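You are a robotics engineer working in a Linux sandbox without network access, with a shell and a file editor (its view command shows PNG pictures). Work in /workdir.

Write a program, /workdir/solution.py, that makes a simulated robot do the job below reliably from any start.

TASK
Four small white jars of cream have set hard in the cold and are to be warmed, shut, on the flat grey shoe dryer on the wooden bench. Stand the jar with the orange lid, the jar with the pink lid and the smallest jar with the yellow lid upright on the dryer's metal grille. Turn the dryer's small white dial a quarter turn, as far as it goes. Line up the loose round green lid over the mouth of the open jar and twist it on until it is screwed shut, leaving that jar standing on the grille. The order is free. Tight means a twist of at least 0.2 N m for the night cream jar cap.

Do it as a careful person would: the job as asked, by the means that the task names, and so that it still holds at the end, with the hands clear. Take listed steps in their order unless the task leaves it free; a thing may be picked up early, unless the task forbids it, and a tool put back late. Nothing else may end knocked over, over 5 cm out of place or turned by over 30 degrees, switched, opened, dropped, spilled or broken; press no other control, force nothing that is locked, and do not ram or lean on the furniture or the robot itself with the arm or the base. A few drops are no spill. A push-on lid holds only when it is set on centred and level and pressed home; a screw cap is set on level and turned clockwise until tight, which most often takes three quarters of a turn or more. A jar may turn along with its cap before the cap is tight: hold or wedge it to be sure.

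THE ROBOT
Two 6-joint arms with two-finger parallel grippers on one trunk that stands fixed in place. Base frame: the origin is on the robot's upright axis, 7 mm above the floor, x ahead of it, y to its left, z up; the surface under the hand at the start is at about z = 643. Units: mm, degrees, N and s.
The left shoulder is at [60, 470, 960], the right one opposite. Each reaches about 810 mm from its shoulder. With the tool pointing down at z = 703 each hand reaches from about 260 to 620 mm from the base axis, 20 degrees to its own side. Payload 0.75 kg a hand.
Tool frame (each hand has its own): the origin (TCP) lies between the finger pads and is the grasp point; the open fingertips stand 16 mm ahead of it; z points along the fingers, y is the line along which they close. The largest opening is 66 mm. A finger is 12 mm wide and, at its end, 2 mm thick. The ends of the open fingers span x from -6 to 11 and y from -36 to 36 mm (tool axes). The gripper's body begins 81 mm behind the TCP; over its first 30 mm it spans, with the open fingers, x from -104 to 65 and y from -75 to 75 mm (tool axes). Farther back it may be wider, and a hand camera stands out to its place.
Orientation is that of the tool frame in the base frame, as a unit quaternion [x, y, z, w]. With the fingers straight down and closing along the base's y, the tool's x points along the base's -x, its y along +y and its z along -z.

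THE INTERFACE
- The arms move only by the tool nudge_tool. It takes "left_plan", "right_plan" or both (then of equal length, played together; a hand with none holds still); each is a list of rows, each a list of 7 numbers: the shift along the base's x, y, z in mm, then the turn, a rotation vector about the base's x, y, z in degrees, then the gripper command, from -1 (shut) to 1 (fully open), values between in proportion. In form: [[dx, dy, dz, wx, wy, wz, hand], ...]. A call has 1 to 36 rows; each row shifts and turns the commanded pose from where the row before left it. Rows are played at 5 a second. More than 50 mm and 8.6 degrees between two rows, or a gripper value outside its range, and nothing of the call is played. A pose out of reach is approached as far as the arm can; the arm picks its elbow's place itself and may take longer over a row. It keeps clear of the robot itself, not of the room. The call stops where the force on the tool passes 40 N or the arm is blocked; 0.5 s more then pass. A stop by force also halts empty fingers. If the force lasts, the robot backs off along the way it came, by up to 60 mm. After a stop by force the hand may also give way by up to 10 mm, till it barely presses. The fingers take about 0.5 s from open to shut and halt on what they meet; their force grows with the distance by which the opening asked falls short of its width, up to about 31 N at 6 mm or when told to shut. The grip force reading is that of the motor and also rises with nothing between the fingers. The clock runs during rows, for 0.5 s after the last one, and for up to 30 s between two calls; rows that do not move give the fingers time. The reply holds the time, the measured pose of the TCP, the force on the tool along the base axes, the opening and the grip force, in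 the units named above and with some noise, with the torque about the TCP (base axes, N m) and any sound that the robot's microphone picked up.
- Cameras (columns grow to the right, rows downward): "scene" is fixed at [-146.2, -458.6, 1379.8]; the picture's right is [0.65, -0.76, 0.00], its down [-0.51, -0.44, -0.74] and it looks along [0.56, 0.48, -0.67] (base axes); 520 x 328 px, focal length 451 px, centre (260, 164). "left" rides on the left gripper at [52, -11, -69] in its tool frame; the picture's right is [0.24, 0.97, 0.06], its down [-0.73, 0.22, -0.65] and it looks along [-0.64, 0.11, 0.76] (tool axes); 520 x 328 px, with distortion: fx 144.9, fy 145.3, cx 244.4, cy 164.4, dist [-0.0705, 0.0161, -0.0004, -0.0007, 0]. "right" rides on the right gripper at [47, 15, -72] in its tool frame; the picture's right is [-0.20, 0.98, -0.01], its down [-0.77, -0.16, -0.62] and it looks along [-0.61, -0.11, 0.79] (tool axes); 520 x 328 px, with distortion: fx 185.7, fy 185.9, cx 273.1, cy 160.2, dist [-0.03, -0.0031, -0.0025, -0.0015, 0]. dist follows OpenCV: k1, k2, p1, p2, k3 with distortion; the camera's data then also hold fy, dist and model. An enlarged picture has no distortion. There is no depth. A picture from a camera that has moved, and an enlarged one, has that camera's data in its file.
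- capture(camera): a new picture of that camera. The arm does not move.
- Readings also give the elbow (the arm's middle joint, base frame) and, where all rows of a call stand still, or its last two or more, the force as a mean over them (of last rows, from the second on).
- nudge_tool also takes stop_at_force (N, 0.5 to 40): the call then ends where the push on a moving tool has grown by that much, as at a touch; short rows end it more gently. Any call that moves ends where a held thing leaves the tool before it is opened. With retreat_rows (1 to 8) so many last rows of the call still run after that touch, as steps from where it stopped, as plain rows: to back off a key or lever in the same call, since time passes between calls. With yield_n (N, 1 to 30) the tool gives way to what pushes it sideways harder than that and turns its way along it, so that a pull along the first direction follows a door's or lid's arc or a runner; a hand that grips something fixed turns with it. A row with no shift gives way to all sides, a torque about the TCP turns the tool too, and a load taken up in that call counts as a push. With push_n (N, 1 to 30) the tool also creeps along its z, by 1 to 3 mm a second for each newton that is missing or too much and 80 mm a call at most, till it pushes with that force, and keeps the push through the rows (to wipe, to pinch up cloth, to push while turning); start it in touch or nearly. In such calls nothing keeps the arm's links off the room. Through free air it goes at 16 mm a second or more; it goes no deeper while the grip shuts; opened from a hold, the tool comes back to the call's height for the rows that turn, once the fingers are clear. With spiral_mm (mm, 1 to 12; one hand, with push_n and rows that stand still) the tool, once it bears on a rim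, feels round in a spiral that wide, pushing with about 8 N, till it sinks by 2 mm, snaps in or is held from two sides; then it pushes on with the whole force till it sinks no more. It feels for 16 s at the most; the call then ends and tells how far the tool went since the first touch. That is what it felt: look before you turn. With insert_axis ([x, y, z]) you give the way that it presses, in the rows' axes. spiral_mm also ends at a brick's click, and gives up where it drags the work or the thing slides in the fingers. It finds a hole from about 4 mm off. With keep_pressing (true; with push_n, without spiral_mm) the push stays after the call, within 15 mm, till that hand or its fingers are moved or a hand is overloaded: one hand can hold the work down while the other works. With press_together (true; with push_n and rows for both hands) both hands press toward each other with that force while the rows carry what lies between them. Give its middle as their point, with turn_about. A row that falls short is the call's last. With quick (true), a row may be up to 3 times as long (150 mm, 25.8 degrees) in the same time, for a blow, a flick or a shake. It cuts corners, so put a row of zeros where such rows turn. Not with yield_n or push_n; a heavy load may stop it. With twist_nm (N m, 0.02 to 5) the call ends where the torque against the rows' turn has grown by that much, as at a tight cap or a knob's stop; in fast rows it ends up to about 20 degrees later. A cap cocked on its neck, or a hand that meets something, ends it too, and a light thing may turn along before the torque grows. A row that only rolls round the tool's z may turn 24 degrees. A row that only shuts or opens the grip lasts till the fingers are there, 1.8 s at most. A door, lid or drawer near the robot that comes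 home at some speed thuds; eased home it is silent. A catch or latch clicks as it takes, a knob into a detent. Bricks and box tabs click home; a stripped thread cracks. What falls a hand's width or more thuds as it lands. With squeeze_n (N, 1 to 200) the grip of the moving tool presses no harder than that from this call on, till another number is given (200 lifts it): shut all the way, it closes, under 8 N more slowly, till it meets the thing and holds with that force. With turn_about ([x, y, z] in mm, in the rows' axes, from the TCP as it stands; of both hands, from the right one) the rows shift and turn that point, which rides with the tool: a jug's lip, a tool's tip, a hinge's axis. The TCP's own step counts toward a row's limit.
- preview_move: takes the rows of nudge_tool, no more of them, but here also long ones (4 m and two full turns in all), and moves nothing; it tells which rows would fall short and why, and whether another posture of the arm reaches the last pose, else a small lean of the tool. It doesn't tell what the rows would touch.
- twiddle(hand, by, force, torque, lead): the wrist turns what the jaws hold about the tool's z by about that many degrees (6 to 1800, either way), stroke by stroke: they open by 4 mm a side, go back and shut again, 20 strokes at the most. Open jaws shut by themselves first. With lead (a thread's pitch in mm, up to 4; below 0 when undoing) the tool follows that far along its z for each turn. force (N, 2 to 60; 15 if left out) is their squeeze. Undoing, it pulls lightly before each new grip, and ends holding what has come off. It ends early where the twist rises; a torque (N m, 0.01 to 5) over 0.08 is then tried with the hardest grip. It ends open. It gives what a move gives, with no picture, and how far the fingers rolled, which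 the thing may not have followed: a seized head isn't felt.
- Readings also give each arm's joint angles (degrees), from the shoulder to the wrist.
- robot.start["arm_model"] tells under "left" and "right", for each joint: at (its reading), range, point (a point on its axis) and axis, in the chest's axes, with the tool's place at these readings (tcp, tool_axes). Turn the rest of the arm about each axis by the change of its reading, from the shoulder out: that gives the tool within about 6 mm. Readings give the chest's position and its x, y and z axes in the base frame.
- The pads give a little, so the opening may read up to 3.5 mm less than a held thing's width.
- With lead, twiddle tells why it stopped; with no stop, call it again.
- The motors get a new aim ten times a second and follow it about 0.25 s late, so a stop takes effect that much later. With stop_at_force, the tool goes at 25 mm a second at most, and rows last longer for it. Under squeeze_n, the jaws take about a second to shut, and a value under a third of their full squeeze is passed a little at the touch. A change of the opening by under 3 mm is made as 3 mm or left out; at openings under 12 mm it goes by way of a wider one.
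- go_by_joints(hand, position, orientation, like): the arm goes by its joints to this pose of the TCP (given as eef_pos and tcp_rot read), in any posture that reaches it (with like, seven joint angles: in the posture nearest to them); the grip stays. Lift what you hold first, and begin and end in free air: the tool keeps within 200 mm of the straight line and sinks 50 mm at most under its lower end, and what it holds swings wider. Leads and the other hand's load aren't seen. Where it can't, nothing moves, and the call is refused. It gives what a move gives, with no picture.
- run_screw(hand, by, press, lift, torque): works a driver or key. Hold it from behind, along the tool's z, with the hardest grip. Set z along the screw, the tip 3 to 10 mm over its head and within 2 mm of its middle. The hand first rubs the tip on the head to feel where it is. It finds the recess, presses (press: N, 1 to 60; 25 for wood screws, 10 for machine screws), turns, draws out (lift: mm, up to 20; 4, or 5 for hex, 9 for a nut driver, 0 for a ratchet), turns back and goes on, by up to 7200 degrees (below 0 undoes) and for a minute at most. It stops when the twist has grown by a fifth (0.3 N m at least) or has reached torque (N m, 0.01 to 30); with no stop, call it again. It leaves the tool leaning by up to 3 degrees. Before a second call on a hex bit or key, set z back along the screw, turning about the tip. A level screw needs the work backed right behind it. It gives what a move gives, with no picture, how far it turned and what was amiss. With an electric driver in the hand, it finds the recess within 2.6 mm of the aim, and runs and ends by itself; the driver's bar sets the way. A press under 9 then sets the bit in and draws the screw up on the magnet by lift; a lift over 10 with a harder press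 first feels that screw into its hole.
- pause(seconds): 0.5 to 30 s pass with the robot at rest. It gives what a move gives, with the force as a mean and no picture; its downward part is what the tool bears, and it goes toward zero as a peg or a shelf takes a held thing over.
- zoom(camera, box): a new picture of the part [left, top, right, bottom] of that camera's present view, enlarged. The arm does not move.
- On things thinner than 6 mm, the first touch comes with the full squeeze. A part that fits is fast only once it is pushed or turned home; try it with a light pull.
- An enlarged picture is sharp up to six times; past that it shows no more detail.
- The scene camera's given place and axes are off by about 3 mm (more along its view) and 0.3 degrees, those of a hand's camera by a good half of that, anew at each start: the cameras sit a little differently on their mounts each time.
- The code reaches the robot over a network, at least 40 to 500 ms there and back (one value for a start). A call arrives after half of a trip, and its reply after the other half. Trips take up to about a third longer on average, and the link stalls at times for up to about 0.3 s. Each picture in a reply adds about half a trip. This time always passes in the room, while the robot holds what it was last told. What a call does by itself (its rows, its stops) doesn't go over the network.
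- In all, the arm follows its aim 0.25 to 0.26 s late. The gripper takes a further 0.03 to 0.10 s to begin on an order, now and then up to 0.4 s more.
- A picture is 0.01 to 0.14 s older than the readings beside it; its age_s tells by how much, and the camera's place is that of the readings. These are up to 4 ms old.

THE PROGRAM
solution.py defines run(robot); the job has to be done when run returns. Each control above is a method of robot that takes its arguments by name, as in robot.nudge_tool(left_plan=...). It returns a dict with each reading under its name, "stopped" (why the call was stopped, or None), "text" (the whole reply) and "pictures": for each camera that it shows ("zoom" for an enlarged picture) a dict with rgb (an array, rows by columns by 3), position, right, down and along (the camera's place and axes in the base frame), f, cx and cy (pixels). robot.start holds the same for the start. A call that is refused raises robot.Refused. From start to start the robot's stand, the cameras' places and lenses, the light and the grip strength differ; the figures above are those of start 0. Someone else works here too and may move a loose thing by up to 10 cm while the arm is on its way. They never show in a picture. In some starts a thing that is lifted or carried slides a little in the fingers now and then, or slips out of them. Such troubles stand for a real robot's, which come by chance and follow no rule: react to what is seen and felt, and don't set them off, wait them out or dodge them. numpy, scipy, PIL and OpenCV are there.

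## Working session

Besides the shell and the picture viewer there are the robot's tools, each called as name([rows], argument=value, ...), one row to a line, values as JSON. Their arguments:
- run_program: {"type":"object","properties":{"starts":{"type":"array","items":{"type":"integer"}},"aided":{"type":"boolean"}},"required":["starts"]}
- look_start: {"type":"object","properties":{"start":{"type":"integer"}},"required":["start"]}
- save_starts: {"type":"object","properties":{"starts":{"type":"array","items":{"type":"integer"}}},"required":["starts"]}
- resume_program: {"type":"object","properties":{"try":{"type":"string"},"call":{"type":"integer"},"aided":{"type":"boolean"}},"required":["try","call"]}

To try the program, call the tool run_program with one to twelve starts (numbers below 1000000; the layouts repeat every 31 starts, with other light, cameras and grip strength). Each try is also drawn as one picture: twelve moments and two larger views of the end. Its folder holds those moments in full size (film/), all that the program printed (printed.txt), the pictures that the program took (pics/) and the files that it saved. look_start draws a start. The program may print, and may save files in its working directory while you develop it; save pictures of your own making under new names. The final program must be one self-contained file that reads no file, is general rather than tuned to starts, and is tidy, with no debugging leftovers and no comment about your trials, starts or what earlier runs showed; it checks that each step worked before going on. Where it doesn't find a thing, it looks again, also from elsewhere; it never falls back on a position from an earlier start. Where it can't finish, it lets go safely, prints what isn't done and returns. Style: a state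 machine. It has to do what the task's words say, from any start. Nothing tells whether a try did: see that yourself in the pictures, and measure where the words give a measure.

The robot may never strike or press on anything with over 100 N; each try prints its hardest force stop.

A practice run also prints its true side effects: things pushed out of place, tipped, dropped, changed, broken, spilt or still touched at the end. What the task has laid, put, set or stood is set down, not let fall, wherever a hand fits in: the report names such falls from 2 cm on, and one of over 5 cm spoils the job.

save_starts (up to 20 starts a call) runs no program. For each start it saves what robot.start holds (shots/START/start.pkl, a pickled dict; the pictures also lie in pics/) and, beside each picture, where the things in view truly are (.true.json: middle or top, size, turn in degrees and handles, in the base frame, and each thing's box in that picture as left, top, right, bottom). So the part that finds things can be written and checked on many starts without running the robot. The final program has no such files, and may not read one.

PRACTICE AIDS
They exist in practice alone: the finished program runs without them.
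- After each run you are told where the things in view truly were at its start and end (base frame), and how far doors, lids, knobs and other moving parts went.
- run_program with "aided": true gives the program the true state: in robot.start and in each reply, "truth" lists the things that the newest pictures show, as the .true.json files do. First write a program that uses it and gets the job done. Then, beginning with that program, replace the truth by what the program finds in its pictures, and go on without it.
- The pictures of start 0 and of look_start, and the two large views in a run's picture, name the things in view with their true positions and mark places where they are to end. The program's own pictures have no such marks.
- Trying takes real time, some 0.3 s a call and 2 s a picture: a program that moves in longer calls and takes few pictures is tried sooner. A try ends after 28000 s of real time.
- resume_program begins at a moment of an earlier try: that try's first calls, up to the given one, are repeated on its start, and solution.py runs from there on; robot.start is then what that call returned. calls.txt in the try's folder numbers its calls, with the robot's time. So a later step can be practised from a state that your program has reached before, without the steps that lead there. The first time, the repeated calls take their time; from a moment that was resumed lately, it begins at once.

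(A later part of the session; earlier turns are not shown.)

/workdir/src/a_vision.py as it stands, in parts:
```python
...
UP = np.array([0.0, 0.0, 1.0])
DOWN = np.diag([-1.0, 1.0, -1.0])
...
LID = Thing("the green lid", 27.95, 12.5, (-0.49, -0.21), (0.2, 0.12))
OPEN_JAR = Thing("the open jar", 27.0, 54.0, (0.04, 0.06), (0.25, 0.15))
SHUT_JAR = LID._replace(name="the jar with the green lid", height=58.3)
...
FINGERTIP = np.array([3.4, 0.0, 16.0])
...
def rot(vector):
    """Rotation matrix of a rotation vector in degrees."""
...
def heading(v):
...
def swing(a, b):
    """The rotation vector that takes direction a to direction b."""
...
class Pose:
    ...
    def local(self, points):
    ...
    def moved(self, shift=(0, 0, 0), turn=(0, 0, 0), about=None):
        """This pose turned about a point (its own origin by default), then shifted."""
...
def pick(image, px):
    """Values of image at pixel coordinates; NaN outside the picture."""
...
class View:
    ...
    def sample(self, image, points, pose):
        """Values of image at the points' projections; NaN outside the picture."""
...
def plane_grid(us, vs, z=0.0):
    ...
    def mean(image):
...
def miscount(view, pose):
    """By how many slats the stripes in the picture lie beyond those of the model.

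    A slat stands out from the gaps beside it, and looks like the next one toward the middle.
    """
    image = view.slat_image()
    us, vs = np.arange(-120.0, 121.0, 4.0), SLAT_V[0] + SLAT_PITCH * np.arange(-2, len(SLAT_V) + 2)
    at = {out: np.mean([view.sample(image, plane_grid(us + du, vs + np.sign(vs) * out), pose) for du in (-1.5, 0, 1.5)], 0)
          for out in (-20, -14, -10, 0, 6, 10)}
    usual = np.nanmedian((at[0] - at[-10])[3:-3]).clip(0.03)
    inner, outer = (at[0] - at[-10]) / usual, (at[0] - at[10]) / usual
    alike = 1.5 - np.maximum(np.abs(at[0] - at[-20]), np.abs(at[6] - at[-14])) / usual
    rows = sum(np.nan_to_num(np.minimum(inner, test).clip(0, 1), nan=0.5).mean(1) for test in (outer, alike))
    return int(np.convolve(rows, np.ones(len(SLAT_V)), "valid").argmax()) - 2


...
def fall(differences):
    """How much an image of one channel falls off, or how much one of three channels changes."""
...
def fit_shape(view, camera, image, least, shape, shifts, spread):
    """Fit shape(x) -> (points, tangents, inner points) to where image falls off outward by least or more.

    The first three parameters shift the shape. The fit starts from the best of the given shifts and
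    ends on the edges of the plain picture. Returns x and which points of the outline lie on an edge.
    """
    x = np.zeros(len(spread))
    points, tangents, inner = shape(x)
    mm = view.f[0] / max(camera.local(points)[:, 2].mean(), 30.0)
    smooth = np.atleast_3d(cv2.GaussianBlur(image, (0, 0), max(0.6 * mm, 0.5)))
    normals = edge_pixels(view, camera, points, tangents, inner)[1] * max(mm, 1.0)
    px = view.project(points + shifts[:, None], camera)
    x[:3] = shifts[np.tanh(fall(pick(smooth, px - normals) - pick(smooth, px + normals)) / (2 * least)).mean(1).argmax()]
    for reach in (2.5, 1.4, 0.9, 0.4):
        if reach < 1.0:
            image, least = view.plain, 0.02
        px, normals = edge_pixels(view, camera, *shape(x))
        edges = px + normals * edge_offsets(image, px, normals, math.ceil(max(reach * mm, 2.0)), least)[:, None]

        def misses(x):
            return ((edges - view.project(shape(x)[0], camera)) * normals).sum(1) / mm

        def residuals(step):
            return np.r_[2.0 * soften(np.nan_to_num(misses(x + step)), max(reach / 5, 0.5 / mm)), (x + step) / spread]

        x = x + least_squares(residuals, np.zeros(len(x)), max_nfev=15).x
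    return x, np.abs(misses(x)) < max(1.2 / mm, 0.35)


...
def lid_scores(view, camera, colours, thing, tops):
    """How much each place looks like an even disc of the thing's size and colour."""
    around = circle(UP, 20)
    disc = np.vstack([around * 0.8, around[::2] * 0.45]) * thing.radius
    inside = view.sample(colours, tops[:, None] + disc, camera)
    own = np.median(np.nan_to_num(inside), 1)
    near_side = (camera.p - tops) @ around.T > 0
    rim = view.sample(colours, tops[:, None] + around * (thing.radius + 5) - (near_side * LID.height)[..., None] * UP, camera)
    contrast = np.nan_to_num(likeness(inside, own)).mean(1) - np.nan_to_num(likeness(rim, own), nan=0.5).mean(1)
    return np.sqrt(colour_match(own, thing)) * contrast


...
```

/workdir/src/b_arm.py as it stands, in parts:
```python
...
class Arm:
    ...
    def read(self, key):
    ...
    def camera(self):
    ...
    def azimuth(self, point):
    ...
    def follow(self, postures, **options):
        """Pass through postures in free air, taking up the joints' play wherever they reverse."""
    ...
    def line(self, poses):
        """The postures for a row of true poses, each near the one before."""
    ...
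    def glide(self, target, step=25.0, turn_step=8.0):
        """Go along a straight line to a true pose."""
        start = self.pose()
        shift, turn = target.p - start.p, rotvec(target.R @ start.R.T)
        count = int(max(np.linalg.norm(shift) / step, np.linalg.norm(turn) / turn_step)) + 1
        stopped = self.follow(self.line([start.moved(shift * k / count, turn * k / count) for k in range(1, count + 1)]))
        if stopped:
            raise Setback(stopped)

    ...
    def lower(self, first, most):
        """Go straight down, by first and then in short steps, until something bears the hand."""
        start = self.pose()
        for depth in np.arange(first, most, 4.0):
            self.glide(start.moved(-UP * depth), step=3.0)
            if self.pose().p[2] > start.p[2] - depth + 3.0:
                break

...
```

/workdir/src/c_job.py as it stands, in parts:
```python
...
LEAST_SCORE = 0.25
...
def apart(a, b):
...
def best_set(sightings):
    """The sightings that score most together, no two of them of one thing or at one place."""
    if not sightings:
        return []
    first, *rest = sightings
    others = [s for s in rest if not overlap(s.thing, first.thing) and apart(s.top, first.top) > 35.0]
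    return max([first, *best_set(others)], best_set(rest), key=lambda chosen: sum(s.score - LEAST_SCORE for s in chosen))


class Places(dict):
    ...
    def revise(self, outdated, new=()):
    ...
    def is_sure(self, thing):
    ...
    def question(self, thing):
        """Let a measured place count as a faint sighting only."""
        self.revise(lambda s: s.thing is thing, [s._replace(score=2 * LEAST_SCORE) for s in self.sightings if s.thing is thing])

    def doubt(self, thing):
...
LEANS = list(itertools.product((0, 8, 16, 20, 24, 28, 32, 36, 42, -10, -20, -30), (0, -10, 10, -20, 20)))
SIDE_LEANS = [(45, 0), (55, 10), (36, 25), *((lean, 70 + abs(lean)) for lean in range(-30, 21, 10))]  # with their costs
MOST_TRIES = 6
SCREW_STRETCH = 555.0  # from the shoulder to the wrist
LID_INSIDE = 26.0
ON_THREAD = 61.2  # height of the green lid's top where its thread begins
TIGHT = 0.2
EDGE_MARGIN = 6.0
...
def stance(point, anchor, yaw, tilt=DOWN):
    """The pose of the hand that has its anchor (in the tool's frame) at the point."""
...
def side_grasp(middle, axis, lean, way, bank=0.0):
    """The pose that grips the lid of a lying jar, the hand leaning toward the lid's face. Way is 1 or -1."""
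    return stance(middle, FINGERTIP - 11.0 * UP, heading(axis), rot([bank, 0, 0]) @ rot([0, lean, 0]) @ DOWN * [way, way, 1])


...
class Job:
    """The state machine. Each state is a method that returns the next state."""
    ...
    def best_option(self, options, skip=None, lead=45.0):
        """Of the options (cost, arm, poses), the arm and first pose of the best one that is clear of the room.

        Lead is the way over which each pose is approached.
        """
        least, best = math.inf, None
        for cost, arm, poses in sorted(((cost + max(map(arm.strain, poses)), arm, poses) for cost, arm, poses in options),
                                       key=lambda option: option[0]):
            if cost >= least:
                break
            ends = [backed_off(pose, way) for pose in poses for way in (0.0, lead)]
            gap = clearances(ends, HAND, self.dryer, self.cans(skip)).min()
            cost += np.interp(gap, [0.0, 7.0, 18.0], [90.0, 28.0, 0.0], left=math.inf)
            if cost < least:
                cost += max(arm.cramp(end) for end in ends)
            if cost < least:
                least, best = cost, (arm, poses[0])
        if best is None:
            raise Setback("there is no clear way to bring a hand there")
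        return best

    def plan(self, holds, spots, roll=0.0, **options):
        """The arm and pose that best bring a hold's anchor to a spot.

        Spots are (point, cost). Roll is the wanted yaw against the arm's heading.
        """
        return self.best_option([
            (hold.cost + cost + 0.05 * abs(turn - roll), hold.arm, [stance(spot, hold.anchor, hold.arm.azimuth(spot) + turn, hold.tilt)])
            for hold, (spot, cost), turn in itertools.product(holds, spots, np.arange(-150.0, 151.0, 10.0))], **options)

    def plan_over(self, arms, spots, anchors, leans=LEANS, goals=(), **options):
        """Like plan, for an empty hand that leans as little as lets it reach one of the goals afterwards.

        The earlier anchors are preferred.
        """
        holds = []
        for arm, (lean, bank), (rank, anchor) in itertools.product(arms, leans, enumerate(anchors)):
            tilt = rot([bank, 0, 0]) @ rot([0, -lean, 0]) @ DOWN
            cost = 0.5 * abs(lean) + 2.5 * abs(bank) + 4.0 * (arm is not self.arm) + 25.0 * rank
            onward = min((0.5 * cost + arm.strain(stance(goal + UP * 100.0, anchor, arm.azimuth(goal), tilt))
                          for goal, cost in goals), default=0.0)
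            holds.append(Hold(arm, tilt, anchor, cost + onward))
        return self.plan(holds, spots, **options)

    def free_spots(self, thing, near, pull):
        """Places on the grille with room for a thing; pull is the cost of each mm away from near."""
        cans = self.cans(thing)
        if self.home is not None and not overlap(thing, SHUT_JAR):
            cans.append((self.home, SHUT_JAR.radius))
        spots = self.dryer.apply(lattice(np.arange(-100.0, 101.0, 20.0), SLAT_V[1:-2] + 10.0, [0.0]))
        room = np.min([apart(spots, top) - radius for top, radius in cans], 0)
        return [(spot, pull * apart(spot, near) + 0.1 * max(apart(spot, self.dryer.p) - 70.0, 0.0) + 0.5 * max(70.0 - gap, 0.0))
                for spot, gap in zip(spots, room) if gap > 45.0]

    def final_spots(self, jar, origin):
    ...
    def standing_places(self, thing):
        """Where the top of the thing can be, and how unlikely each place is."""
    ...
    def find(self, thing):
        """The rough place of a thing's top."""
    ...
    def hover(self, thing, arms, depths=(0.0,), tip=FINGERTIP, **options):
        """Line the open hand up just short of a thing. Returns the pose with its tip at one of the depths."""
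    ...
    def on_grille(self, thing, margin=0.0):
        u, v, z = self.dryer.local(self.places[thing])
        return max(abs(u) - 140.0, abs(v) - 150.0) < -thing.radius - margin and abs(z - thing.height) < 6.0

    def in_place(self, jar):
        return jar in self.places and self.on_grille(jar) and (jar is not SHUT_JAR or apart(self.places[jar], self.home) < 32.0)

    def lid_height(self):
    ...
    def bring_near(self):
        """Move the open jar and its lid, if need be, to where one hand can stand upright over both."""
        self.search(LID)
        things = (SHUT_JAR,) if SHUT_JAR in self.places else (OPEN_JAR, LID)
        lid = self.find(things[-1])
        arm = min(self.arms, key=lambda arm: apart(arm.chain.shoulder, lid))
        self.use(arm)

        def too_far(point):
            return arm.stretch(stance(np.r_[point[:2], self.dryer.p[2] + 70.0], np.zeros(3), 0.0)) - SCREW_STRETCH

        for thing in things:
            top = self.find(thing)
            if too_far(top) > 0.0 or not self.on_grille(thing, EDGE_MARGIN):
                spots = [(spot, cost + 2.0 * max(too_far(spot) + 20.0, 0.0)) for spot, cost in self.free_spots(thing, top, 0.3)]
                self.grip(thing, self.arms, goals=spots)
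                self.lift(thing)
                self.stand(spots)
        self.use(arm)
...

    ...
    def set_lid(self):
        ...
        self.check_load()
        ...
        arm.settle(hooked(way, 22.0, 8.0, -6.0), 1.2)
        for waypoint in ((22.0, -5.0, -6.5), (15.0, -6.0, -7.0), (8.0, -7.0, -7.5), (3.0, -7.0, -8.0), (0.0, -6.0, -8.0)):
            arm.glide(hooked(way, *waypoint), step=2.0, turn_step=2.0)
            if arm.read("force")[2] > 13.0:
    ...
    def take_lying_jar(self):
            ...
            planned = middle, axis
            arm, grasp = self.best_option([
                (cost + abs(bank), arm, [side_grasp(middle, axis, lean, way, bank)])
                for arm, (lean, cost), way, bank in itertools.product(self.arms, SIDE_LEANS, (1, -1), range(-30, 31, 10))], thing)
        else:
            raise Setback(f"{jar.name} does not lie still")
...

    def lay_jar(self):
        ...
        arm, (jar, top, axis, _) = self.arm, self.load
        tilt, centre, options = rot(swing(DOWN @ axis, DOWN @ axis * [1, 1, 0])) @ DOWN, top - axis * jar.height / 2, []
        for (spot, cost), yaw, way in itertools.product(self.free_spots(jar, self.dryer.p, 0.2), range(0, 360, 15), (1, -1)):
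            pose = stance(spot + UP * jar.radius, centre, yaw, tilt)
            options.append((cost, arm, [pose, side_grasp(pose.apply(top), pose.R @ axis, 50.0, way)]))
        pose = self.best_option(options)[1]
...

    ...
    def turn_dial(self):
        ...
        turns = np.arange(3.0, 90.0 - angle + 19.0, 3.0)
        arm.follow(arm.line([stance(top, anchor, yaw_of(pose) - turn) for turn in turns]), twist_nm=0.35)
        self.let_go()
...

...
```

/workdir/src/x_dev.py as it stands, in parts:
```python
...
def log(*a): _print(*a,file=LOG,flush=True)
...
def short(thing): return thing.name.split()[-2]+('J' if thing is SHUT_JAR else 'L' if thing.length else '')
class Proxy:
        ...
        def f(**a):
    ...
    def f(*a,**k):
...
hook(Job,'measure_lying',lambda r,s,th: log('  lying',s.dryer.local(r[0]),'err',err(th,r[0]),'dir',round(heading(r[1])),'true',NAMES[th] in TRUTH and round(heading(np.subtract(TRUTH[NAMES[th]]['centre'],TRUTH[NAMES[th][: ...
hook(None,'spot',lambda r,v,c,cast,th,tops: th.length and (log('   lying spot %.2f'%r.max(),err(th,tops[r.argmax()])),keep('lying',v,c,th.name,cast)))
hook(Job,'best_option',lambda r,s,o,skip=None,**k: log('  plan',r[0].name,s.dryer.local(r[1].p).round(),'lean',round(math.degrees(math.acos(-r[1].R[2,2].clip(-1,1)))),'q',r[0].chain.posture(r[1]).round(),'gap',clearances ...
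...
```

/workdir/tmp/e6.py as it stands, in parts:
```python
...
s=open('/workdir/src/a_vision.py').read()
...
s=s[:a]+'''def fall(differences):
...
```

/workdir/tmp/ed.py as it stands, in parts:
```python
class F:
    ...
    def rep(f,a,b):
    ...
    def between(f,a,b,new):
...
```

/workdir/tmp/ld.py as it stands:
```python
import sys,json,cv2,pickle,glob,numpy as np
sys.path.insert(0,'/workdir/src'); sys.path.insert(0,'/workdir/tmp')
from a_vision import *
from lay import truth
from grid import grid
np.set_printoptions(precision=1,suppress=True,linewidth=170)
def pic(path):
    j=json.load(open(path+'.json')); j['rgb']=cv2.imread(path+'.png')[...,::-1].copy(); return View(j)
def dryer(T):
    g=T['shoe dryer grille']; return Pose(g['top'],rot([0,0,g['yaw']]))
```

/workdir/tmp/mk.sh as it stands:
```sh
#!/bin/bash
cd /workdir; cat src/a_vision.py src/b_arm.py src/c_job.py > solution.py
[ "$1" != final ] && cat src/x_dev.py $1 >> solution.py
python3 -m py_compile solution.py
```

```bash
cd /workdir/tmp; python3 - <<'E'
from ed import F
with F('a_vision.py') as f:
    f.rep('''    at = {out: np.mean([view.sample(image, plane_grid(us + du, vs + np.sign(vs) * out), pose) for du in (-1.5, 0, 1.5)], 0)
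          for out in (-20, -14, -10, 0, 6, 10)}
    usual = np.nanmedian((at[0] - at[-10])[3:-3]).clip(0.03)
    inner, outer = (at[0] - at[-10]) / usual, (at[0] - at[10]) / usual
    alike = 1.5 - np.maximum(np.abs(at[0] - at[-20]), np.abs(at[6] - at[-14])) / usual
''','''
    def at(outward):
        grids = [plane_grid(us + du, vs + np.sign(vs) * outward) for du in (-1.5, 0, 1.5)]
        return view.sample(image, grids, pose).mean(0)

    usual = np.nanmedian((at(0) - at(-10))[3:-3]).clip(0.03)
    inner, outer = (at(0) - at(-10)) / usual, (at(0) - at(10)) / usual
    alike = 1.5 - np.maximum(np.abs(at(0) - at(-20)), np.abs(at(6) - at(-14))) / usual
''')
    f.rep('''    x[:3] = shifts[np.tanh(fall(pick(smooth, px - normals) - pick(smooth, px + normals)) / (2 * least)).mean(1).argmax()]
''','''    falls = fall(pick(smooth, px - normals) - pick(smooth, px + normals))
    x[:3] = shifts[np.tanh(falls / (2 * least)).mean(1).argmax()]
''')
    f.rep('''    near_side = (camera.p - tops) @ around.T > 0
    rim = view.sample(colours, tops[:, None] + around * (thing.radius + 5) - (near_side * LID.height)[..., None] * UP, camera)
''','''    near_side = ((camera.p - tops) @ around.T > 0)[..., None]
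    rim = view.sample(colours, tops[:, None] + around * (thing.radius + 5) - near_side * LID.height * UP, camera)
''')
with F('b_arm.py') as f:
    f.rep('''        stopped = self.follow(self.line([start.moved(shift * k / count, turn * k / count) for k in range(1, count + 1)]))
''','''        shares = np.linspace(0.0, 1.0, count + 1)[1:]
        stopped = self.follow(self.line([start.moved(shift * share, turn * share) for share in shares]))
''')
    f.rep("if self.pose().p[2] > start.p[2] - depth + 3.0:",'if self.pose().p[2] > start.p[2] - depth + 3.0 or self.read("force")[2] > 13.0:')
with F('c_job.py') as f:
    f.rep('''    return max([first, *best_set(others)], best_set(rest), key=lambda chosen: sum(s.score - LEAST_SCORE for s in chosen))
''','''    choices = [first, *best_set(others)], best_set(rest)
    return max(choices, key=lambda choice: sum(s.score - LEAST_SCORE for s in choice))
''')
    f.rep('''        self.revise(lambda s: s.thing is thing, [s._replace(score=2 * LEAST_SCORE) for s in self.sightings if s.thing is thing])
''','''        faint = [s._replace(score=2 * LEAST_SCORE) for s in self.sightings if s.thing is thing]
        self.revise(lambda s: s.thing is thing, faint)
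''')
    f.rep('''        for cost, arm, poses in sorted(((cost + max(map(arm.strain, poses)), arm, poses) for cost, arm, poses in options),
                                       key=lambda option: option[0]):
''','''        options = [(cost + max(map(arm.strain, poses)), arm, poses) for cost, arm, poses in options]
        for cost, arm, poses in sorted(options, key=lambda option: option[0]):
''')
    f.between('''        return self.best_option([
            (hold.cost''','''    def plan_over''','''        choices = []
        for hold, (point, cost), turn in itertools.product(holds, spots, np.arange(-150.0, 151.0, 10.0)):
            pose = stance(point, hold.anchor, hold.arm.azimuth(point) + turn, hold.tilt)
            choices.append((hold.cost + cost + 0.05 * abs(turn - roll), hold.arm, [pose]))
        return self.best_option(choices, **options)

''')
    f.rep('''        return [(spot, pull * apart(spot, near) + 0.1 * max(apart(spot, self.dryer.p) - 70.0, 0.0) + 0.5 * max(70.0 - gap, 0.0))
                for spot, gap in zip(spots, room) if gap > 45.0]
''','''        outlying = (apart(spots, self.dryer.p) - 70.0).clip(0)
        costs = pull * apart(spots, near) + 0.1 * outlying + 0.5 * (70.0 - room).clip(0)
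        return list(zip(spots[room > 45.0], costs[room > 45.0]))
''')
    f.rep("abs(z - thing.height) < 6.0","abs(z - thing.height) < 9.0")
    f.rep('''        return jar in self.places and self.on_grille(jar) and (jar is not SHUT_JAR or apart(self.places[jar], self.home) < 32.0)
''','''        if jar not in self.places or not self.on_grille(jar):
            return False
        return jar is not SHUT_JAR or apart(self.places[jar], self.home) < 32.0
''')
    f.rep('''        for thing in things:
            top = self.find(thing)
            if too_far(top) > 0.0 or not self.on_grille(thing, EDGE_MARGIN):
                spots = [(spot, cost + 2.0 * max(too_far(spot) + 20.0, 0.0)) for spot, cost in self.free_spots(thing, top, 0.3)]
''','''        def awkward(thing):
            return too_far(self.find(thing)) > 0.0 or not self.on_grille(thing, EDGE_MARGIN)

        for thing in things:
            if awkward(thing) and not self.places.is_sure(thing):
                self.hover(thing, self.arms)
            if awkward(thing):
                spots = [(point, cost + 2.0 * max(too_far(point) + 20.0, 0.0))
                         for point, cost in self.free_spots(thing, self.places[thing], 0.3)]
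''')
    f.rep('''            arm, grasp = self.best_option([
                (cost + abs(bank), arm, [side_grasp(middle, axis, lean, way, bank)])
                for arm, (lean, cost), way, bank in itertools.product(self.arms, SIDE_LEANS, (1, -1), range(-30, 31, 10))], thing)
''','''            manners = itertools.product(self.arms, SIDE_LEANS, (1, -1), range(-30, 31, 10))
            arm, grasp = self.best_option([(cost + abs(bank), arm, [side_grasp(middle, axis, lean, way, bank)])
                                           for arm, (lean, cost), way, bank in manners], thing)
''')
    f.rep('''        tilt, centre, options = rot(swing(DOWN @ axis, DOWN @ axis * [1, 1, 0])) @ DOWN, top - axis * jar.height / 2, []
        for (spot, cost), yaw, way in itertools.product(self.free_spots(jar, self.dryer.p, 0.2), range(0, 360, 15), (1, -1)):
            pose = stance(spot + UP * jar.radius, centre, yaw, tilt)
''','''        tilt, centre = rot(swing(DOWN @ axis, DOWN @ axis * [1, 1, 0])) @ DOWN, top - axis * jar.height / 2
        spots, options = self.free_spots(jar, self.dryer.p, 0.2), []
        for (point, cost), yaw, way in itertools.product(spots, range(0, 360, 15), (1, -1)):
            pose = stance(point + UP * jar.radius, centre, yaw, tilt)
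''')
    f.rep('''        for waypoint in ((22.0, -5.0, -6.5), (15.0, -6.0, -7.0), (8.0, -7.0, -7.5), (3.0, -7.0, -8.0), (0.0, -6.0, -8.0)):
''','''        for waypoint in LEVELLING:
''')
    f.rep('''ON_THREAD = 61.2''','''LEVELLING = (22, -5, -6.5), (15, -6, -7), (8, -7, -7.5), (3, -7, -8), (0, -6, -8)  # the hooked lid's slant, out, up
ON_THREAD = 61.2''')
    f.rep("twist_nm=0.35","twist_nm=0.6")
E
cat ed.py; cd ..; bash tmp/mk.sh; awk 'length>120{print FILENAME":"FNR": "length}' src/a_vision.py src/b_arm.py src/c_job.py; grep -n "def plan" -A12 src/c_job.py | head -30; grep -n "\bspot\b" src/c_job.py | cut -c1-140; python3 tmp/t13.py 038
```

```text
class F:
    def __init__(f,p): f.p='/workdir/src/'+p; f.s=open(f.p).read()
    def __enter__(f): return f
    def __exit__(f,e,*a):
        if e is None: open(f.p,'w').write(f.s)
    def rep(f,a,b):
        assert f.s.count(a)==1,(f.s.count(a),a)
        f.s=f.s.replace(a,b)
    def between(f,a,b,new):
        assert f.s.count(a)==1,(f.s.count(a),a)
        i=f.s.index(a); j=f.s.index(b,i+1) if b else len(f.s); f.s=f.s[:i]+new+f.s[j:]
src/c_job.py:131: 125
214:    def plan(self, holds, spots, roll=0.0, **options):
215-        """The arm and pose that best bring a hold's anchor to a spot.
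216-
217-        Spots are (point, cost). Roll is the wanted yaw against the arm's heading.
218-        """
219-        choices = []
220-        for hold, (point, cost), turn in itertools.product(holds, spots, np.arange(-150.0, 151.0, 10.0)):
221-            pose = stance(point, hold.anchor, hold.arm.azimuth(point) + turn, hold.tilt)
222-            choices.append((hold.cost + cost + 0.05 * abs(turn - roll), hold.arm, [pose]))
223-        return self.best_option(choices, **options)
224-
225:    def plan_over(self, arms, spots, anchors, leans=LEANS, goals=(), **options):
226-        """Like plan, for an empty hand that leans as little as lets it reach one of the goals afterwards.
227-
228-        The earlier anchors are preferred.
229-        """
230-        holds = []
231-        for arm, (lean, bank), (rank, anchor) in itertools.product(arms, leans, enumerate(anchors)):
232-            tilt = rot([bank, 0, 0]) @ rot([0, -lean, 0]) @ DOWN
233-            cost = 0.5 * abs(lean) + 2.5 * abs(bank) + 4.0 * (arm is not self.arm) + 25.0 * rank
234-            onward = min((0.5 * cost + arm.strain(stance(goal + UP * 100.0, anchor, arm.azimuth(goal), tilt))
235-                          for goal, cost in goals), default=0.0)
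236-            holds.append(Hold(arm, tilt, anchor, cost + onward))
237-        return self.plan(holds, spots, **options)
215:        """The arm and pose that best bring a hold's anchor to a spot.
337:        pose = self.plan([Hold(arm, tilt, foot, 0.0)], [(spot + UP * 10.0, cost) for spot, cost in spots], lead=25.0)[1]
338:        spot, yaw = pose.apply(foot) - UP * 10.0, heading((pose.R @ tilt.T)[:, 0])
343:        arm.settle(stance(spot + UP * 8.0, foot, yaw, tilt), 1.5)
384:                self.places.sight(thing, tops, spot(view, camera, cast, thing, tops) - doubt)
434:        scores = [spot(view, camera, self.arm.cast, thing, cube(top, 3.0)).max()
456:            scores = spot(view, arm.camera(), arm.zoom_cast, thing, tops)
475:        scores = spot(view, arm.camera(), arm.cast, thing, middles)
827:            if jar not in self.places or spot(*scene, jar, cube(self.places[jar], 4.0)).max() < 0.4:
112 0.72 [ 2. -3.] 10 ; 113 0.58 [2. 0.] 11 ; 114 -0.79 [-1. -0.] 23 ; 115 0.61 [ 2. -0.] 10 ; 116 -0.74 [-1.  0.] 19 ; 117 0.13 [ 0. -2.] 27 ; 118 1.02 [ 2. -2.] 10 ; 119 0.99 [ 3. -2.] 8 ; 120 -0.82 [-2. -1.] 25 ; 121 0.87 [ 3. -1.] 10 ; 122 -0.77 [-1. -0.] 20 ; 123 0.81 [3. 0.] 11 ; 
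```

```bash
cd /workdir; sed -i 's/\bspot(/place_scores(/g' src/a_vision.py src/c_job.py; sed -i "s/hook(None,'spot'/hook(None,'place_scores'/" src/x_dev.py; echo "spot=place_scores" >> tmp/ld.py; cd tmp; python3 - <<'E'
from ed import F
with F('c_job.py') as f:
    f.rep('''SIDE_LEANS = [(45, 0), (55, 10), (36, 25), *((lean, 70 + abs(lean)) for lean in range(-30, 21, 10))]  # with their costs
''','''SIDE_LEAN_COSTS = {45: 0, 55: 10, 36: 25, **{lean: 70 + abs(lean) for lean in range(-30, 21, 10)}}
''')
    f.rep("self.arms, SIDE_LEANS, (1","self.arms, SIDE_LEAN_COSTS.items(), (1")
    f.rep('''    return stance(middle, FINGERTIP - 11.0 * UP, heading(axis), rot([bank, 0, 0]) @ rot([0, lean, 0]) @ DOWN * [way, way, 1])
''','''    tilt = rot([bank, 0, 0]) @ rot([0, lean, 0]) @ DOWN * [way, way, 1]
    return stance(middle, FINGERTIP - 11.0 * UP, heading(axis), tilt)
''')
E
cat > mv.py <<'E'

RNG=None; SHIFTED=set()
def shift_belief(j,thing):
    global RNG
    RNG=RNG or np.random.default_rng(int(abs(j.dryer.p[0])*100))
    if thing in SHIFTED or thing not in j.places: return
    SHIFTED.add(thing); top=j.places[thing]; tops=j.standing_places(thing)[0]
    L=j.dryer.local(tops); d=apart(tops,top)
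    ok=(d>40)&(d<100)&(abs(tops[:,2]-top[2])<15)&(L[:,1]>-135)&((L[:,0]>290)&(L[:,0]<350)|(L[:,0]<-190)&(L[:,0]>-215)|(abs(L[:,0])<95))
    for t,p in j.places.items():
        if t is not thing: ok&=apart(tops,p)>70
    if ok.any():
        new=tops[RNG.choice(np.flatnonzero(ok))]
        j.places.revise(lambda s:s.top is top,[s._replace(top=new) for s in j.places.sightings if s.top is top]); log('  SHIFT',short(thing),j.dryer.local(top).round(),j.dryer.local(new).round())
_hover=Job.hover; _set=Job.set_lid
def hover(s,thing,*a,**k): shift_belief(s,thing); return _hover(s,thing,*a,**k)
def set_lid(s): shift_belief(s,OPEN_JAR); return _set(s)
Job.hover=hover; Job.set_lid=set_lid
E
cd ..; bash tmp/mk.sh tmp/mv.py; awk 'length>120{print FILENAME":"FNR": "length}' src/a_vision.py src/b_arm.py src/c_job.py
```

```text
(no output)
```

run_program(starts=[124,125,126,127,128,129], aided=true)

```text
start 124: the program ran to its end; ended at 669 s after 486 calls; force stops 0; side effects: none; picture: runs/039_start124/film.png
truly, at the start (base frame, mm): chest rub jar middle [382.0, -360.0, 668.0], turned -165.0 degrees; shoe dryer grille top [492.0, -51.0, 693.0], turned -85.0 degrees; lip balm jar middle [501.0, -360.0, 657.0], turned -158.0 degrees; face cream jar middle [363.0, 136.0, 667.0], turned -175.0 degrees; shoe dryer dial middle [398.0, -245.0, 742.0], turned to 0.0 degrees (shut 0.0, open 90.0); night cream jar middle [390.0, 20.0, 720.0], turned -175.0 degrees; chest rub jar cap middle [382.0, -360.0, 691.0], turned -165.0 degrees; face cream jar cap middle [363.0, 136.0, 689.0], turned -175.0 degrees; lip balm jar cap middle [501.0, -360.0, 669.0], turned -158.0 degrees; night cream jar cap middle [405.0, -149.0, 699.0], turned -175.0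 degrees; shoe polisher switch middle [441.0, -527.0, 733.0], slid to -0.0 (shut 0.0, open 12.0); shoe dryer middle [495.0, -86.0, 688.0], turned -85.0 degrees; shoe polisher middle [526.0, -620.0, 743.0], turned -85.0 degrees; shoe dryer plug middle [738.0, -311.0, 843.0], turned -85.0 degrees; rubber duck middle [629.0, 146.0, 680.0], turned -175.0 degrees; shoe dryer cord middle [712.0, -298.0, 699.0]
truly, at the end (base frame, mm): chest rub jar middle [475.0, -132.0, 718.0], turned -134.0 degrees; shoe dryer grille top [492.0, -51.0, 693.0], turned -85.0 degrees; lip balm jar middle [390.0, -101.0, 707.0], turned -143.0 degrees; face cream jar middle [480.0, 44.0, 717.0], turned -123.0 degrees; shoe dryer dial middle [398.0, -245.0, 742.0], turned to 90.0 degrees (shut 0.0, open 90.0); night cream jar middle [383.0, -12.0, 720.0], turned -152.0 degrees; shoe polisher switch middle [441.0, -527.0, 733.0], slid to -0.0 (shut 0.0, open 12.0); lip balm jar cap middle [390.0, -101.0, 719.0], turned -143.0 degrees; chest rub jar cap middle [475.0, -132.0, 741.0], turned -134.0 degrees; shoe polisher middle [526.0, -620.0, 743.0], turned -85.0 degrees; night cream jar cap middle [383.0, -12.0, 745.0], turned 28.0 degrees; face cream jar cap middle [480.0, 44.0, 739.0], turned -123.0 degrees
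truly, parts that move: shoe dryer dial turns from 0 (shut) to 90 (open) degrees: 0 at the start, 0 to 90 on the way, 90 at the end; shoe polisher switch slides from 0 (shut) to 12 (open) mm: -0 at the start, -0 to -0 on the way, -0 at the end; polisher brush turns from 0 (shut) to 360 (open) degrees: 0 at the start, 0 to 0 on the way, 0 at the end
TIGHTEN: there is no clear way to bring a hand there
BRING_NEAR: the jar with the green lid is not to be seen
the dial stands at 89 degrees
BRING_NEAR: the open jar is not where it seemed to be
BRING_NEAR: the open jar is not where it seemed to be
BRING_NEAR: the open jar is not where it seemed to be
BRING_NEAR: the open jar is not where it seemed to be
Not done: screw the green lid on tight
Not done: stand the jar with the green lid on the grille

start 125: the program ran to its end; ended at 567 s after 504 calls; force stops 1, the hardest at 40 N; side effects: none; picture: runs/039_start125/film.png
truly, at the start (base frame, mm): chest rub jar middle [415.0, -341.0, 668.0], turned -155.0 degrees; shoe dryer grille top [491.0, -31.0, 693.0], turned -83.0 degrees; lip balm jar middle [523.0, -325.0, 657.0], turned -170.0 degrees; face cream jar middle [341.0, 146.0, 667.0], turned -166.0 degrees; shoe dryer dial middle [405.0, -228.0, 742.0], turned to 0.0 degrees (shut 0.0, open 90.0); night cream jar middle [387.0, 37.0, 720.0], turned -173.0 degrees; face cream jar cap middle [341.0, 146.0, 689.0], turned -166.0 degrees; night cream jar cap middle [408.0, -132.0, 699.0], turned -173.0 degrees; chest rub jar cap middle [415.0, -341.0, 691.0], turned -155.0 degrees; shoe dryer middle [496.0, -66.0, 688.0], turned -83.0 degrees; rubber duck middle [591.0, 168.0, 680.0], turned -179.0 degrees; lip balm jar cap middle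 [523.0, -325.0, 669.0], turned -170.0 degrees; shoe polisher switch middle [457.0, -508.0, 733.0], slid to -0.0 (shut 0.0, open 12.0); shoe dryer plug middle [747.0, -282.0, 843.0], turned -83.0 degrees; shoe polisher middle [545.0, -598.0, 743.0], turned -83.0 degrees; shoe dryer cord middle [720.0, -269.0, 699.0]
truly, at the end (base frame, mm): chest rub jar middle [499.0, -131.0, 718.0], turned -117.0 degrees; shoe dryer grille top [491.0, -31.0, 693.0], turned -83.0 degrees; lip balm jar middle [551.0, -63.0, 707.0], turned 162.0 degrees; face cream jar middle [473.0, 67.0, 717.0], turned -141.0 degrees; shoe dryer dial middle [405.0, -228.0, 742.0], turned to 90.0 degrees (shut 0.0, open 90.0); night cream jar middle [408.0, -29.0, 720.0], turned 99.0 degrees; shoe polisher middle [545.0, -598.0, 743.0], turned -83.0 degrees; polisher brush middle [554.0, -672.0, 778.0], turned to -0.0 degrees (shut 0.0, open 360.0); face cream jar cap middle [473.0, 67.0, 739.0], turned -141.0 degrees
truly, parts that move: shoe dryer dial turns from 0 (shut) to 90 (open) degrees: 0 at the start, 0 to 90 on the way, 90 at the end; shoe polisher switch slides from 0 (shut) to 12 (open) mm: -0 at the start, -0 to -0 on the way, -0 at the end; polisher brush turns from 0 (shut) to 360 (open) degrees: -0 at the start, -0 to -0 on the way, -0 at the end
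BRING_NEAR: stopped in row 5 (right hand): the force on the tool passed its limit at 40 N (the readings are from after the stop); the commanded pose is now the measured one
RECOVER: the open jar is not seen where it was set down
BRING_NEAR: stopped in row 4 (right hand): the held thing left the tool; the commanded pose is now the measured one
RECOVER: the open jar has slipped out
the dial stands at 89 degrees
TIGHTEN: the jar with the green lid is not to be seen
BRING_NEAR: the open jar is not where it seemed to be
BRING_NEAR: the open jar is not where it seemed to be
BRING_NEAR: the open jar is not where it seemed to be
Not done: screw the green lid on tight
Not done: stand the jar with the green lid on the grille

start 126: the program ran to its end; ended at 794 s after 550 calls; force stops 0; side effects: none; picture: runs/039_start126/film.png
truly, at the start (base frame, mm): chest rub jar middle [361.0, -437.0, 668.0], turned -160.0 degrees; shoe dryer grille top [480.0, -119.0, 692.0], turned -89.0 degrees; lip balm jar middle [481.0, -418.0, 657.0], turned -178.0 degrees; face cream jar middle [358.0, 75.0, 667.0], turned -175.0 degrees; shoe dryer dial middle [374.0, -307.0, 741.0], turned to 0.0 degrees (shut 0.0, open 90.0); night cream jar middle [384.0, -41.0, 719.0], turned -179.0 degrees; night cream jar cap middle [387.0, -211.0, 698.0], turned -179.0 degrees; chest rub jar cap middle [361.0, -437.0, 691.0], turned -160.0 degrees; face cream jar cap middle [358.0, 75.0, 689.0], turned -175.0 degrees; lip balm jar cap middle [481.0, -418.0, 669.0], turned -178.0 degrees; shoe dryer middle [481.0, -154.0, 687.0], turned -89.0 degrees; shoe polisher switch middle [399.0, -591.0, 732.0], slid to -0.0 (shut 0.0, open 12.0); shoe dryer plug middle [709.0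, -394.0, 842.0], turned -89.0 degrees; shoe polisher middle [478.0, -690.0, 742.0], turned -89.0 degrees; shoe dryer cord middle [684.0, -379.0, 698.0]; rubber duck middle [619.0, 78.0, 680.0], turned 157.0 degrees
truly, at the end (base frame, mm): chest rub jar middle [475.0, -199.0, 718.0], turned -134.0 degrees; shoe dryer grille top [480.0, -119.0, 692.0], turned -89.0 degrees; lip balm jar middle [377.0, -218.0, 707.0], turned 29.0 degrees; face cream jar middle [536.0, -117.0, 717.0], turned 100.0 degrees; shoe dryer dial middle [374.0, -307.0, 741.0], turned to 90.0 degrees (shut 0.0, open 90.0); night cream jar middle [385.0, -36.0, 719.0], turned 175.0 degrees; lip balm jar cap middle [377.0, -218.0, 719.0], turned 29.0 degrees; chest rub jar cap middle [475.0, -199.0, 741.0], turned -134.0 degrees; night cream jar cap middle [385.0, -36.0, 744.0], turned 38.0 degrees
truly, parts that move: shoe dryer dial turns from 0 (shut) to 90 (open) degrees: 0 at the start, 0 to 90 on the way, 90 at the end; shoe polisher switch slides from 0 (shut) to 12 (open) mm: -0 at the start, -0 to -0 on the way, -0 at the end
SET_LID: the open jar is not where it was
RECOVER: stopped in row 1 (right hand): the held thing left the tool; the commanded pose is now the measured one
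RECOVER: the green lid has slipped out
TIGHTEN: a pose is out of reach
STAND_JAR: stopped in row 5 (right hand): the held thing left the tool; the commanded pose is now the measured one
RECOVER: the jar with the yellow lid has slipped out
TAKE_LYING_JAR: the jar with the yellow lid does not lie still
STAND_JAR: stopped in row 4 (left hand): the held thing left the tool; the commanded pose is now the measured one
RECOVER: the jar with the pink lid has slipped out
the dial stands at 90 degrees
BRING_NEAR: the open jar is not where it seemed to be
BRING_NEAR: the open jar is not where it seemed to be
BRING_NEAR: the open jar is not where it seemed to be
BRING_NEAR: the open jar is not where it seemed to be
Not done: screw the green lid on tight
Not done: stand the jar with the green lid on the grille

start 127: the program ran to its end; ended at 665 s after 461 calls; force stops 0; side effects: none; picture: runs/039_start127/film.png
truly, at the start (base frame, mm): chest rub jar middle [319.0, -387.0, 672.0], turned 173.0 degrees; shoe dryer grille top [424.0, -86.0, 697.0], turned -86.0 degrees; lip balm jar middle [422.0, -393.0, 661.0], turned 167.0 degrees; face cream jar middle [295.0, 100.0, 671.0], turned 170.0 degrees; shoe dryer dial middle [325.0, -278.0, 746.0], turned to 0.0 degrees (shut 0.0, open 90.0); night cream jar middle [324.0, -12.0, 724.0], turned -176.0 degrees; face cream jar cap middle [295.0, 100.0, 693.0], turned 170.0 degrees; shoe dryer plug middle [663.0, -352.0, 847.0], turned -86.0 degrees; night cream jar cap middle [334.0, -182.0, 703.0], turned -176.0 degrees; shoe dryer middle [426.0, -121.0, 692.0], turned -86.0 degrees; lip balm jar cap middle [422.0, -393.0, 673.0], turned 167.0 degrees; shoe polisher switch middle [361.0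, -561.0, 737.0], slid to -0.0 (shut 0.0, open 12.0); chest rub jar cap middle [319.0, -387.0, 695.0], turned 173.0 degrees; shoe polisher middle [444.0, -656.0, 747.0], turned -86.0 degrees; shoe dryer cord middle [638.0, -338.0, 703.0]; rubber duck middle [545.0, 109.0, 684.0], turned -136.0 degrees
truly, at the end (base frame, mm): chest rub jar middle [404.0, -145.0, 722.0], turned -111.0 degrees; shoe dryer grille top [423.0, -87.0, 697.0], turned -87.0 degrees; lip balm jar middle [502.0, -162.0, 711.0], turned -171.0 degrees; face cream jar middle [454.0, 13.0, 721.0], turned -142.0 degrees; shoe dryer dial middle [324.0, -278.0, 746.0], turned to 90.0 degrees (shut 0.0, open 90.0); night cream jar middle [310.0, -21.0, 724.0], turned -155.0 degrees; shoe polisher switch middle [361.0, -561.0, 737.0], slid to -0.0 (shut 0.0, open 12.0); shoe polisher middle [444.0, -656.0, 747.0], turned -86.0 degrees; polisher brush middle [448.0, -730.0, 782.0], turned to -0.0 degrees (shut 0.0, open 360.0); shoe dryer plug middle [663.0, -352.0, 847.0], turned -86.0 degrees; chest rub jar cap middle [404.0, -145.0, 745.0], turned -111.0 degrees
truly, parts that move: shoe dryer dial turns from 0 (shut) to 90 (open) degrees: 0 at the start, 0 to 90 on the way, 90 at the end; shoe polisher switch slides from 0 (shut) to 12 (open) mm: -0 at the start, -0 to -0 on the way, -0 at the end; polisher brush turns from 0 (shut) to 360 (open) degrees: -0 at the start, -0 to -0 on the way, -0 at the end; fuse box door turns from 0 (shut) to 110 (open) degrees: 0 at the start, 0 to 0 on the way, 0 at the end
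SET_LID: the open jar is not where it was
TIGHTEN: the jar with the green lid is not to be seen
the dial stands at 89 degrees
BRING_NEAR: the open jar is not where it seemed to be
BRING_NEAR: the open jar is not where it seemed to be
BRING_NEAR: the open jar is not where it seemed to be
BRING_NEAR: the open jar is not where it seemed to be
Not done: screw the green lid on tight
Not done: stand the jar with the green lid on the grille

start 128: the program ran to its end; ended at 578 s after 498 calls; force stops 0; side effects: none; picture: runs/039_start128/film.png
truly, at the start (base frame, mm): chest rub jar middle [343.0, -392.0, 669.0], turned -166.0 degrees; shoe dryer grille top [476.0, -107.0, 694.0], turned -93.0 degrees; lip balm jar middle [432.0, -407.0, 658.0], turned -169.0 degrees; face cream jar middle [362.0, 90.0, 668.0], turned 160.0 degrees; shoe dryer dial middle [356.0, -286.0, 743.0], turned to 0.0 degrees (shut 0.0, open 90.0); night cream jar middle [385.0, -22.0, 721.0], turned 177.0 degrees; face cream jar cap middle [362.0, 90.0, 690.0], turned 160.0 degrees; chest rub jar cap middle [343.0, -392.0, 692.0], turned -166.0 degrees; shoe polisher switch middle [359.0, -571.0, 734.0], slid to -0.0 (shut 0.0, open 12.0); lip balm jar cap middle [432.0, -407.0, 670.0], turned -169.0 degrees; rubber duck middle [619.0, 73.0, 681.0], turned -159.0 degrees; shoe polisher middle [430.0, -675.0, 744.0], turned -93.0 degrees; night cream jar cap middle [376.0, -192.0, 700.0], turned 177.0 degrees; shoe dryer plug middle [684.0, -399.0, 844.0], turned -93.0 degrees; shoe dryer middle [474.0, -142.0, 689.0], turned -93.0 degrees; shoe dryer cord middle [660.0, -382.0, 700.0]
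truly, at the end (base frame, mm): chest rub jar middle [429.0, -164.0, 719.0], turned 169.0 degrees; shoe dryer grille top [476.0, -107.0, 694.0], turned -93.0 degrees; lip balm jar middle [450.0, -85.0, 708.0], turned -135.0 degrees; face cream jar middle [516.0, -12.0, 718.0], turned -145.0 degrees; shoe dryer dial middle [356.0, -286.0, 743.0], turned to 90.0 degrees (shut 0.0, open 90.0); night cream jar middle [389.0, -15.0, 721.0], turned 174.0 degrees; shoe polisher switch middle [359.0, -571.0, 734.0], slid to -0.0 (shut 0.0, open 12.0); shoe polisher middle [430.0, -675.0, 744.0], turned -93.0 degrees; polisher brush middle [426.0, -750.0, 779.0], turned to 0.0 degrees (shut 0.0, open 360.0)
truly, parts that move: shoe dryer dial turns from 0 (shut) to 90 (open) degrees: 0 at the start, 0 to 90 on the way, 90 at the end; shoe polisher switch slides from 0 (shut) to 12 (open) mm: -0 at the start, -0 to -0 on the way, -0 at the end; polisher brush turns from 0 (shut) to 360 (open) degrees: 0 at the start, 0 to 0 on the way, 0 at the end
SET_LID: the open jar is not where it was
TIGHTEN: the jar with the green lid is not to be seen
STAND_JAR: stopped in row 1 (right hand): the held thing left the tool; the commanded pose is now the measured one
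RECOVER: the jar with the orange lid has slipped out
the dial stands at 90 degrees
BRING_NEAR: the open jar is not where it seemed to be
BRING_NEAR: the open jar is not where it seemed to be
BRING_NEAR: the open jar is not where it seemed to be
BRING_NEAR: the open jar is not where it seemed to be
Not done: screw the green lid on tight
Not done: stand the jar with the green lid on the grille

start 129: the program ran to its end; ended at 819 s after 568 calls; force stops 0; side effects: none; picture: runs/039_start129/film.png
truly, at the start (base frame, mm): chest rub jar middle [632.0, 297.0, 684.0], turned -129.0 degrees; shoe dryer grille top [511.0, 604.0, 708.0], turned -47.0 degrees; lip balm jar middle [701.0, 376.0, 673.0], turned -134.0 degrees; face cream jar middle [304.0, 670.0, 683.0], turned -146.0 degrees; shoe dryer dial middle [558.0, 394.0, 757.0], turned to 0.0 degrees (shut 0.0, open 90.0); night cream jar middle [387.0, 597.0, 735.0], turned -137.0 degrees; night cream jar cap middle [504.0, 474.0, 714.0], turned -137.0 degrees; face cream jar cap middle [304.0, 670.0, 705.0], turned -146.0 degrees; shoe dryer middle [535.0, 579.0, 703.0], turned -47.0 degrees; chest rub jar cap middle [632.0, 297.0, 707.0], turned -129.0 degrees
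truly, at the end (base frame, mm): chest rub jar middle [566.0, 655.0, 734.0], turned -92.0 degrees; shoe dryer grille top [511.0, 604.0, 708.0], turned -47.0 degrees; lip balm jar middle [701.0, 376.0, 673.0], turned -134.0 degrees; face cream jar middle [482.0, 630.0, 733.0], turned -83.0 degrees; shoe dryer dial middle [558.0, 394.0, 757.0], turned to 90.0 degrees (shut 0.0, open 90.0); night cream jar middle [464.0, 494.0, 735.0], turned 165.0 degrees; night cream jar cap middle [464.0, 494.0, 760.0], turned 78.0 degrees; face cream jar cap middle [482.0, 630.0, 755.0], turned -83.0 degrees; chest rub jar cap middle [566.0, 655.0, 757.0], turned -92.0 degrees; shoe dryer middle [535.0, 579.0, 703.0], turned -47.0 degrees
truly, parts that move: shoe dryer dial turns from 0 (shut) to 90 (open) degrees: 0 at the start, 0 to 90 on the way, 90 at the end; shoe polisher switch slides from 0 (shut) to 12 (open) mm: -0 at the start, -0 to -0 on the way, -0 at the end; polisher brush turns from 0 (shut) to 360 (open) degrees: 0 at the start, 0 to 0 on the way, 0 at the end
SET_LID: the open jar is not where it was
BRING_NEAR: stopped in row 5 (left hand): the held thing left the tool; the commanded pose is now the measured one
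RECOVER: the open jar has slipped out
TAKE_JAR: the jar with the yellow lid is not where it seemed to be
TAKE_JAR: the jar with the yellow lid is not where it seemed to be
the dial stands at 90 degrees
SET_LID: the open jar is not where it was
SET_LID: the open jar is not where it was
TAKE_JAR: the jar with the yellow lid is not where it seemed to be
TAKE_JAR: the jar with the yellow lid is not to be seen
TAKE_LYING_JAR: the jar with the yellow lid does not lie where it seemed to
TAKE_LYING_JAR: the jar with the yellow lid does not lie where it seemed to
TIGHTEN: the jar with the green lid is not to be seen
BRING_NEAR: the open jar is not where it seemed to be
Not done: screw the green lid on tight
Not done: stand the jar with the green lid on the grille
Not done: stand the jar with the yellow lid on the grille
```

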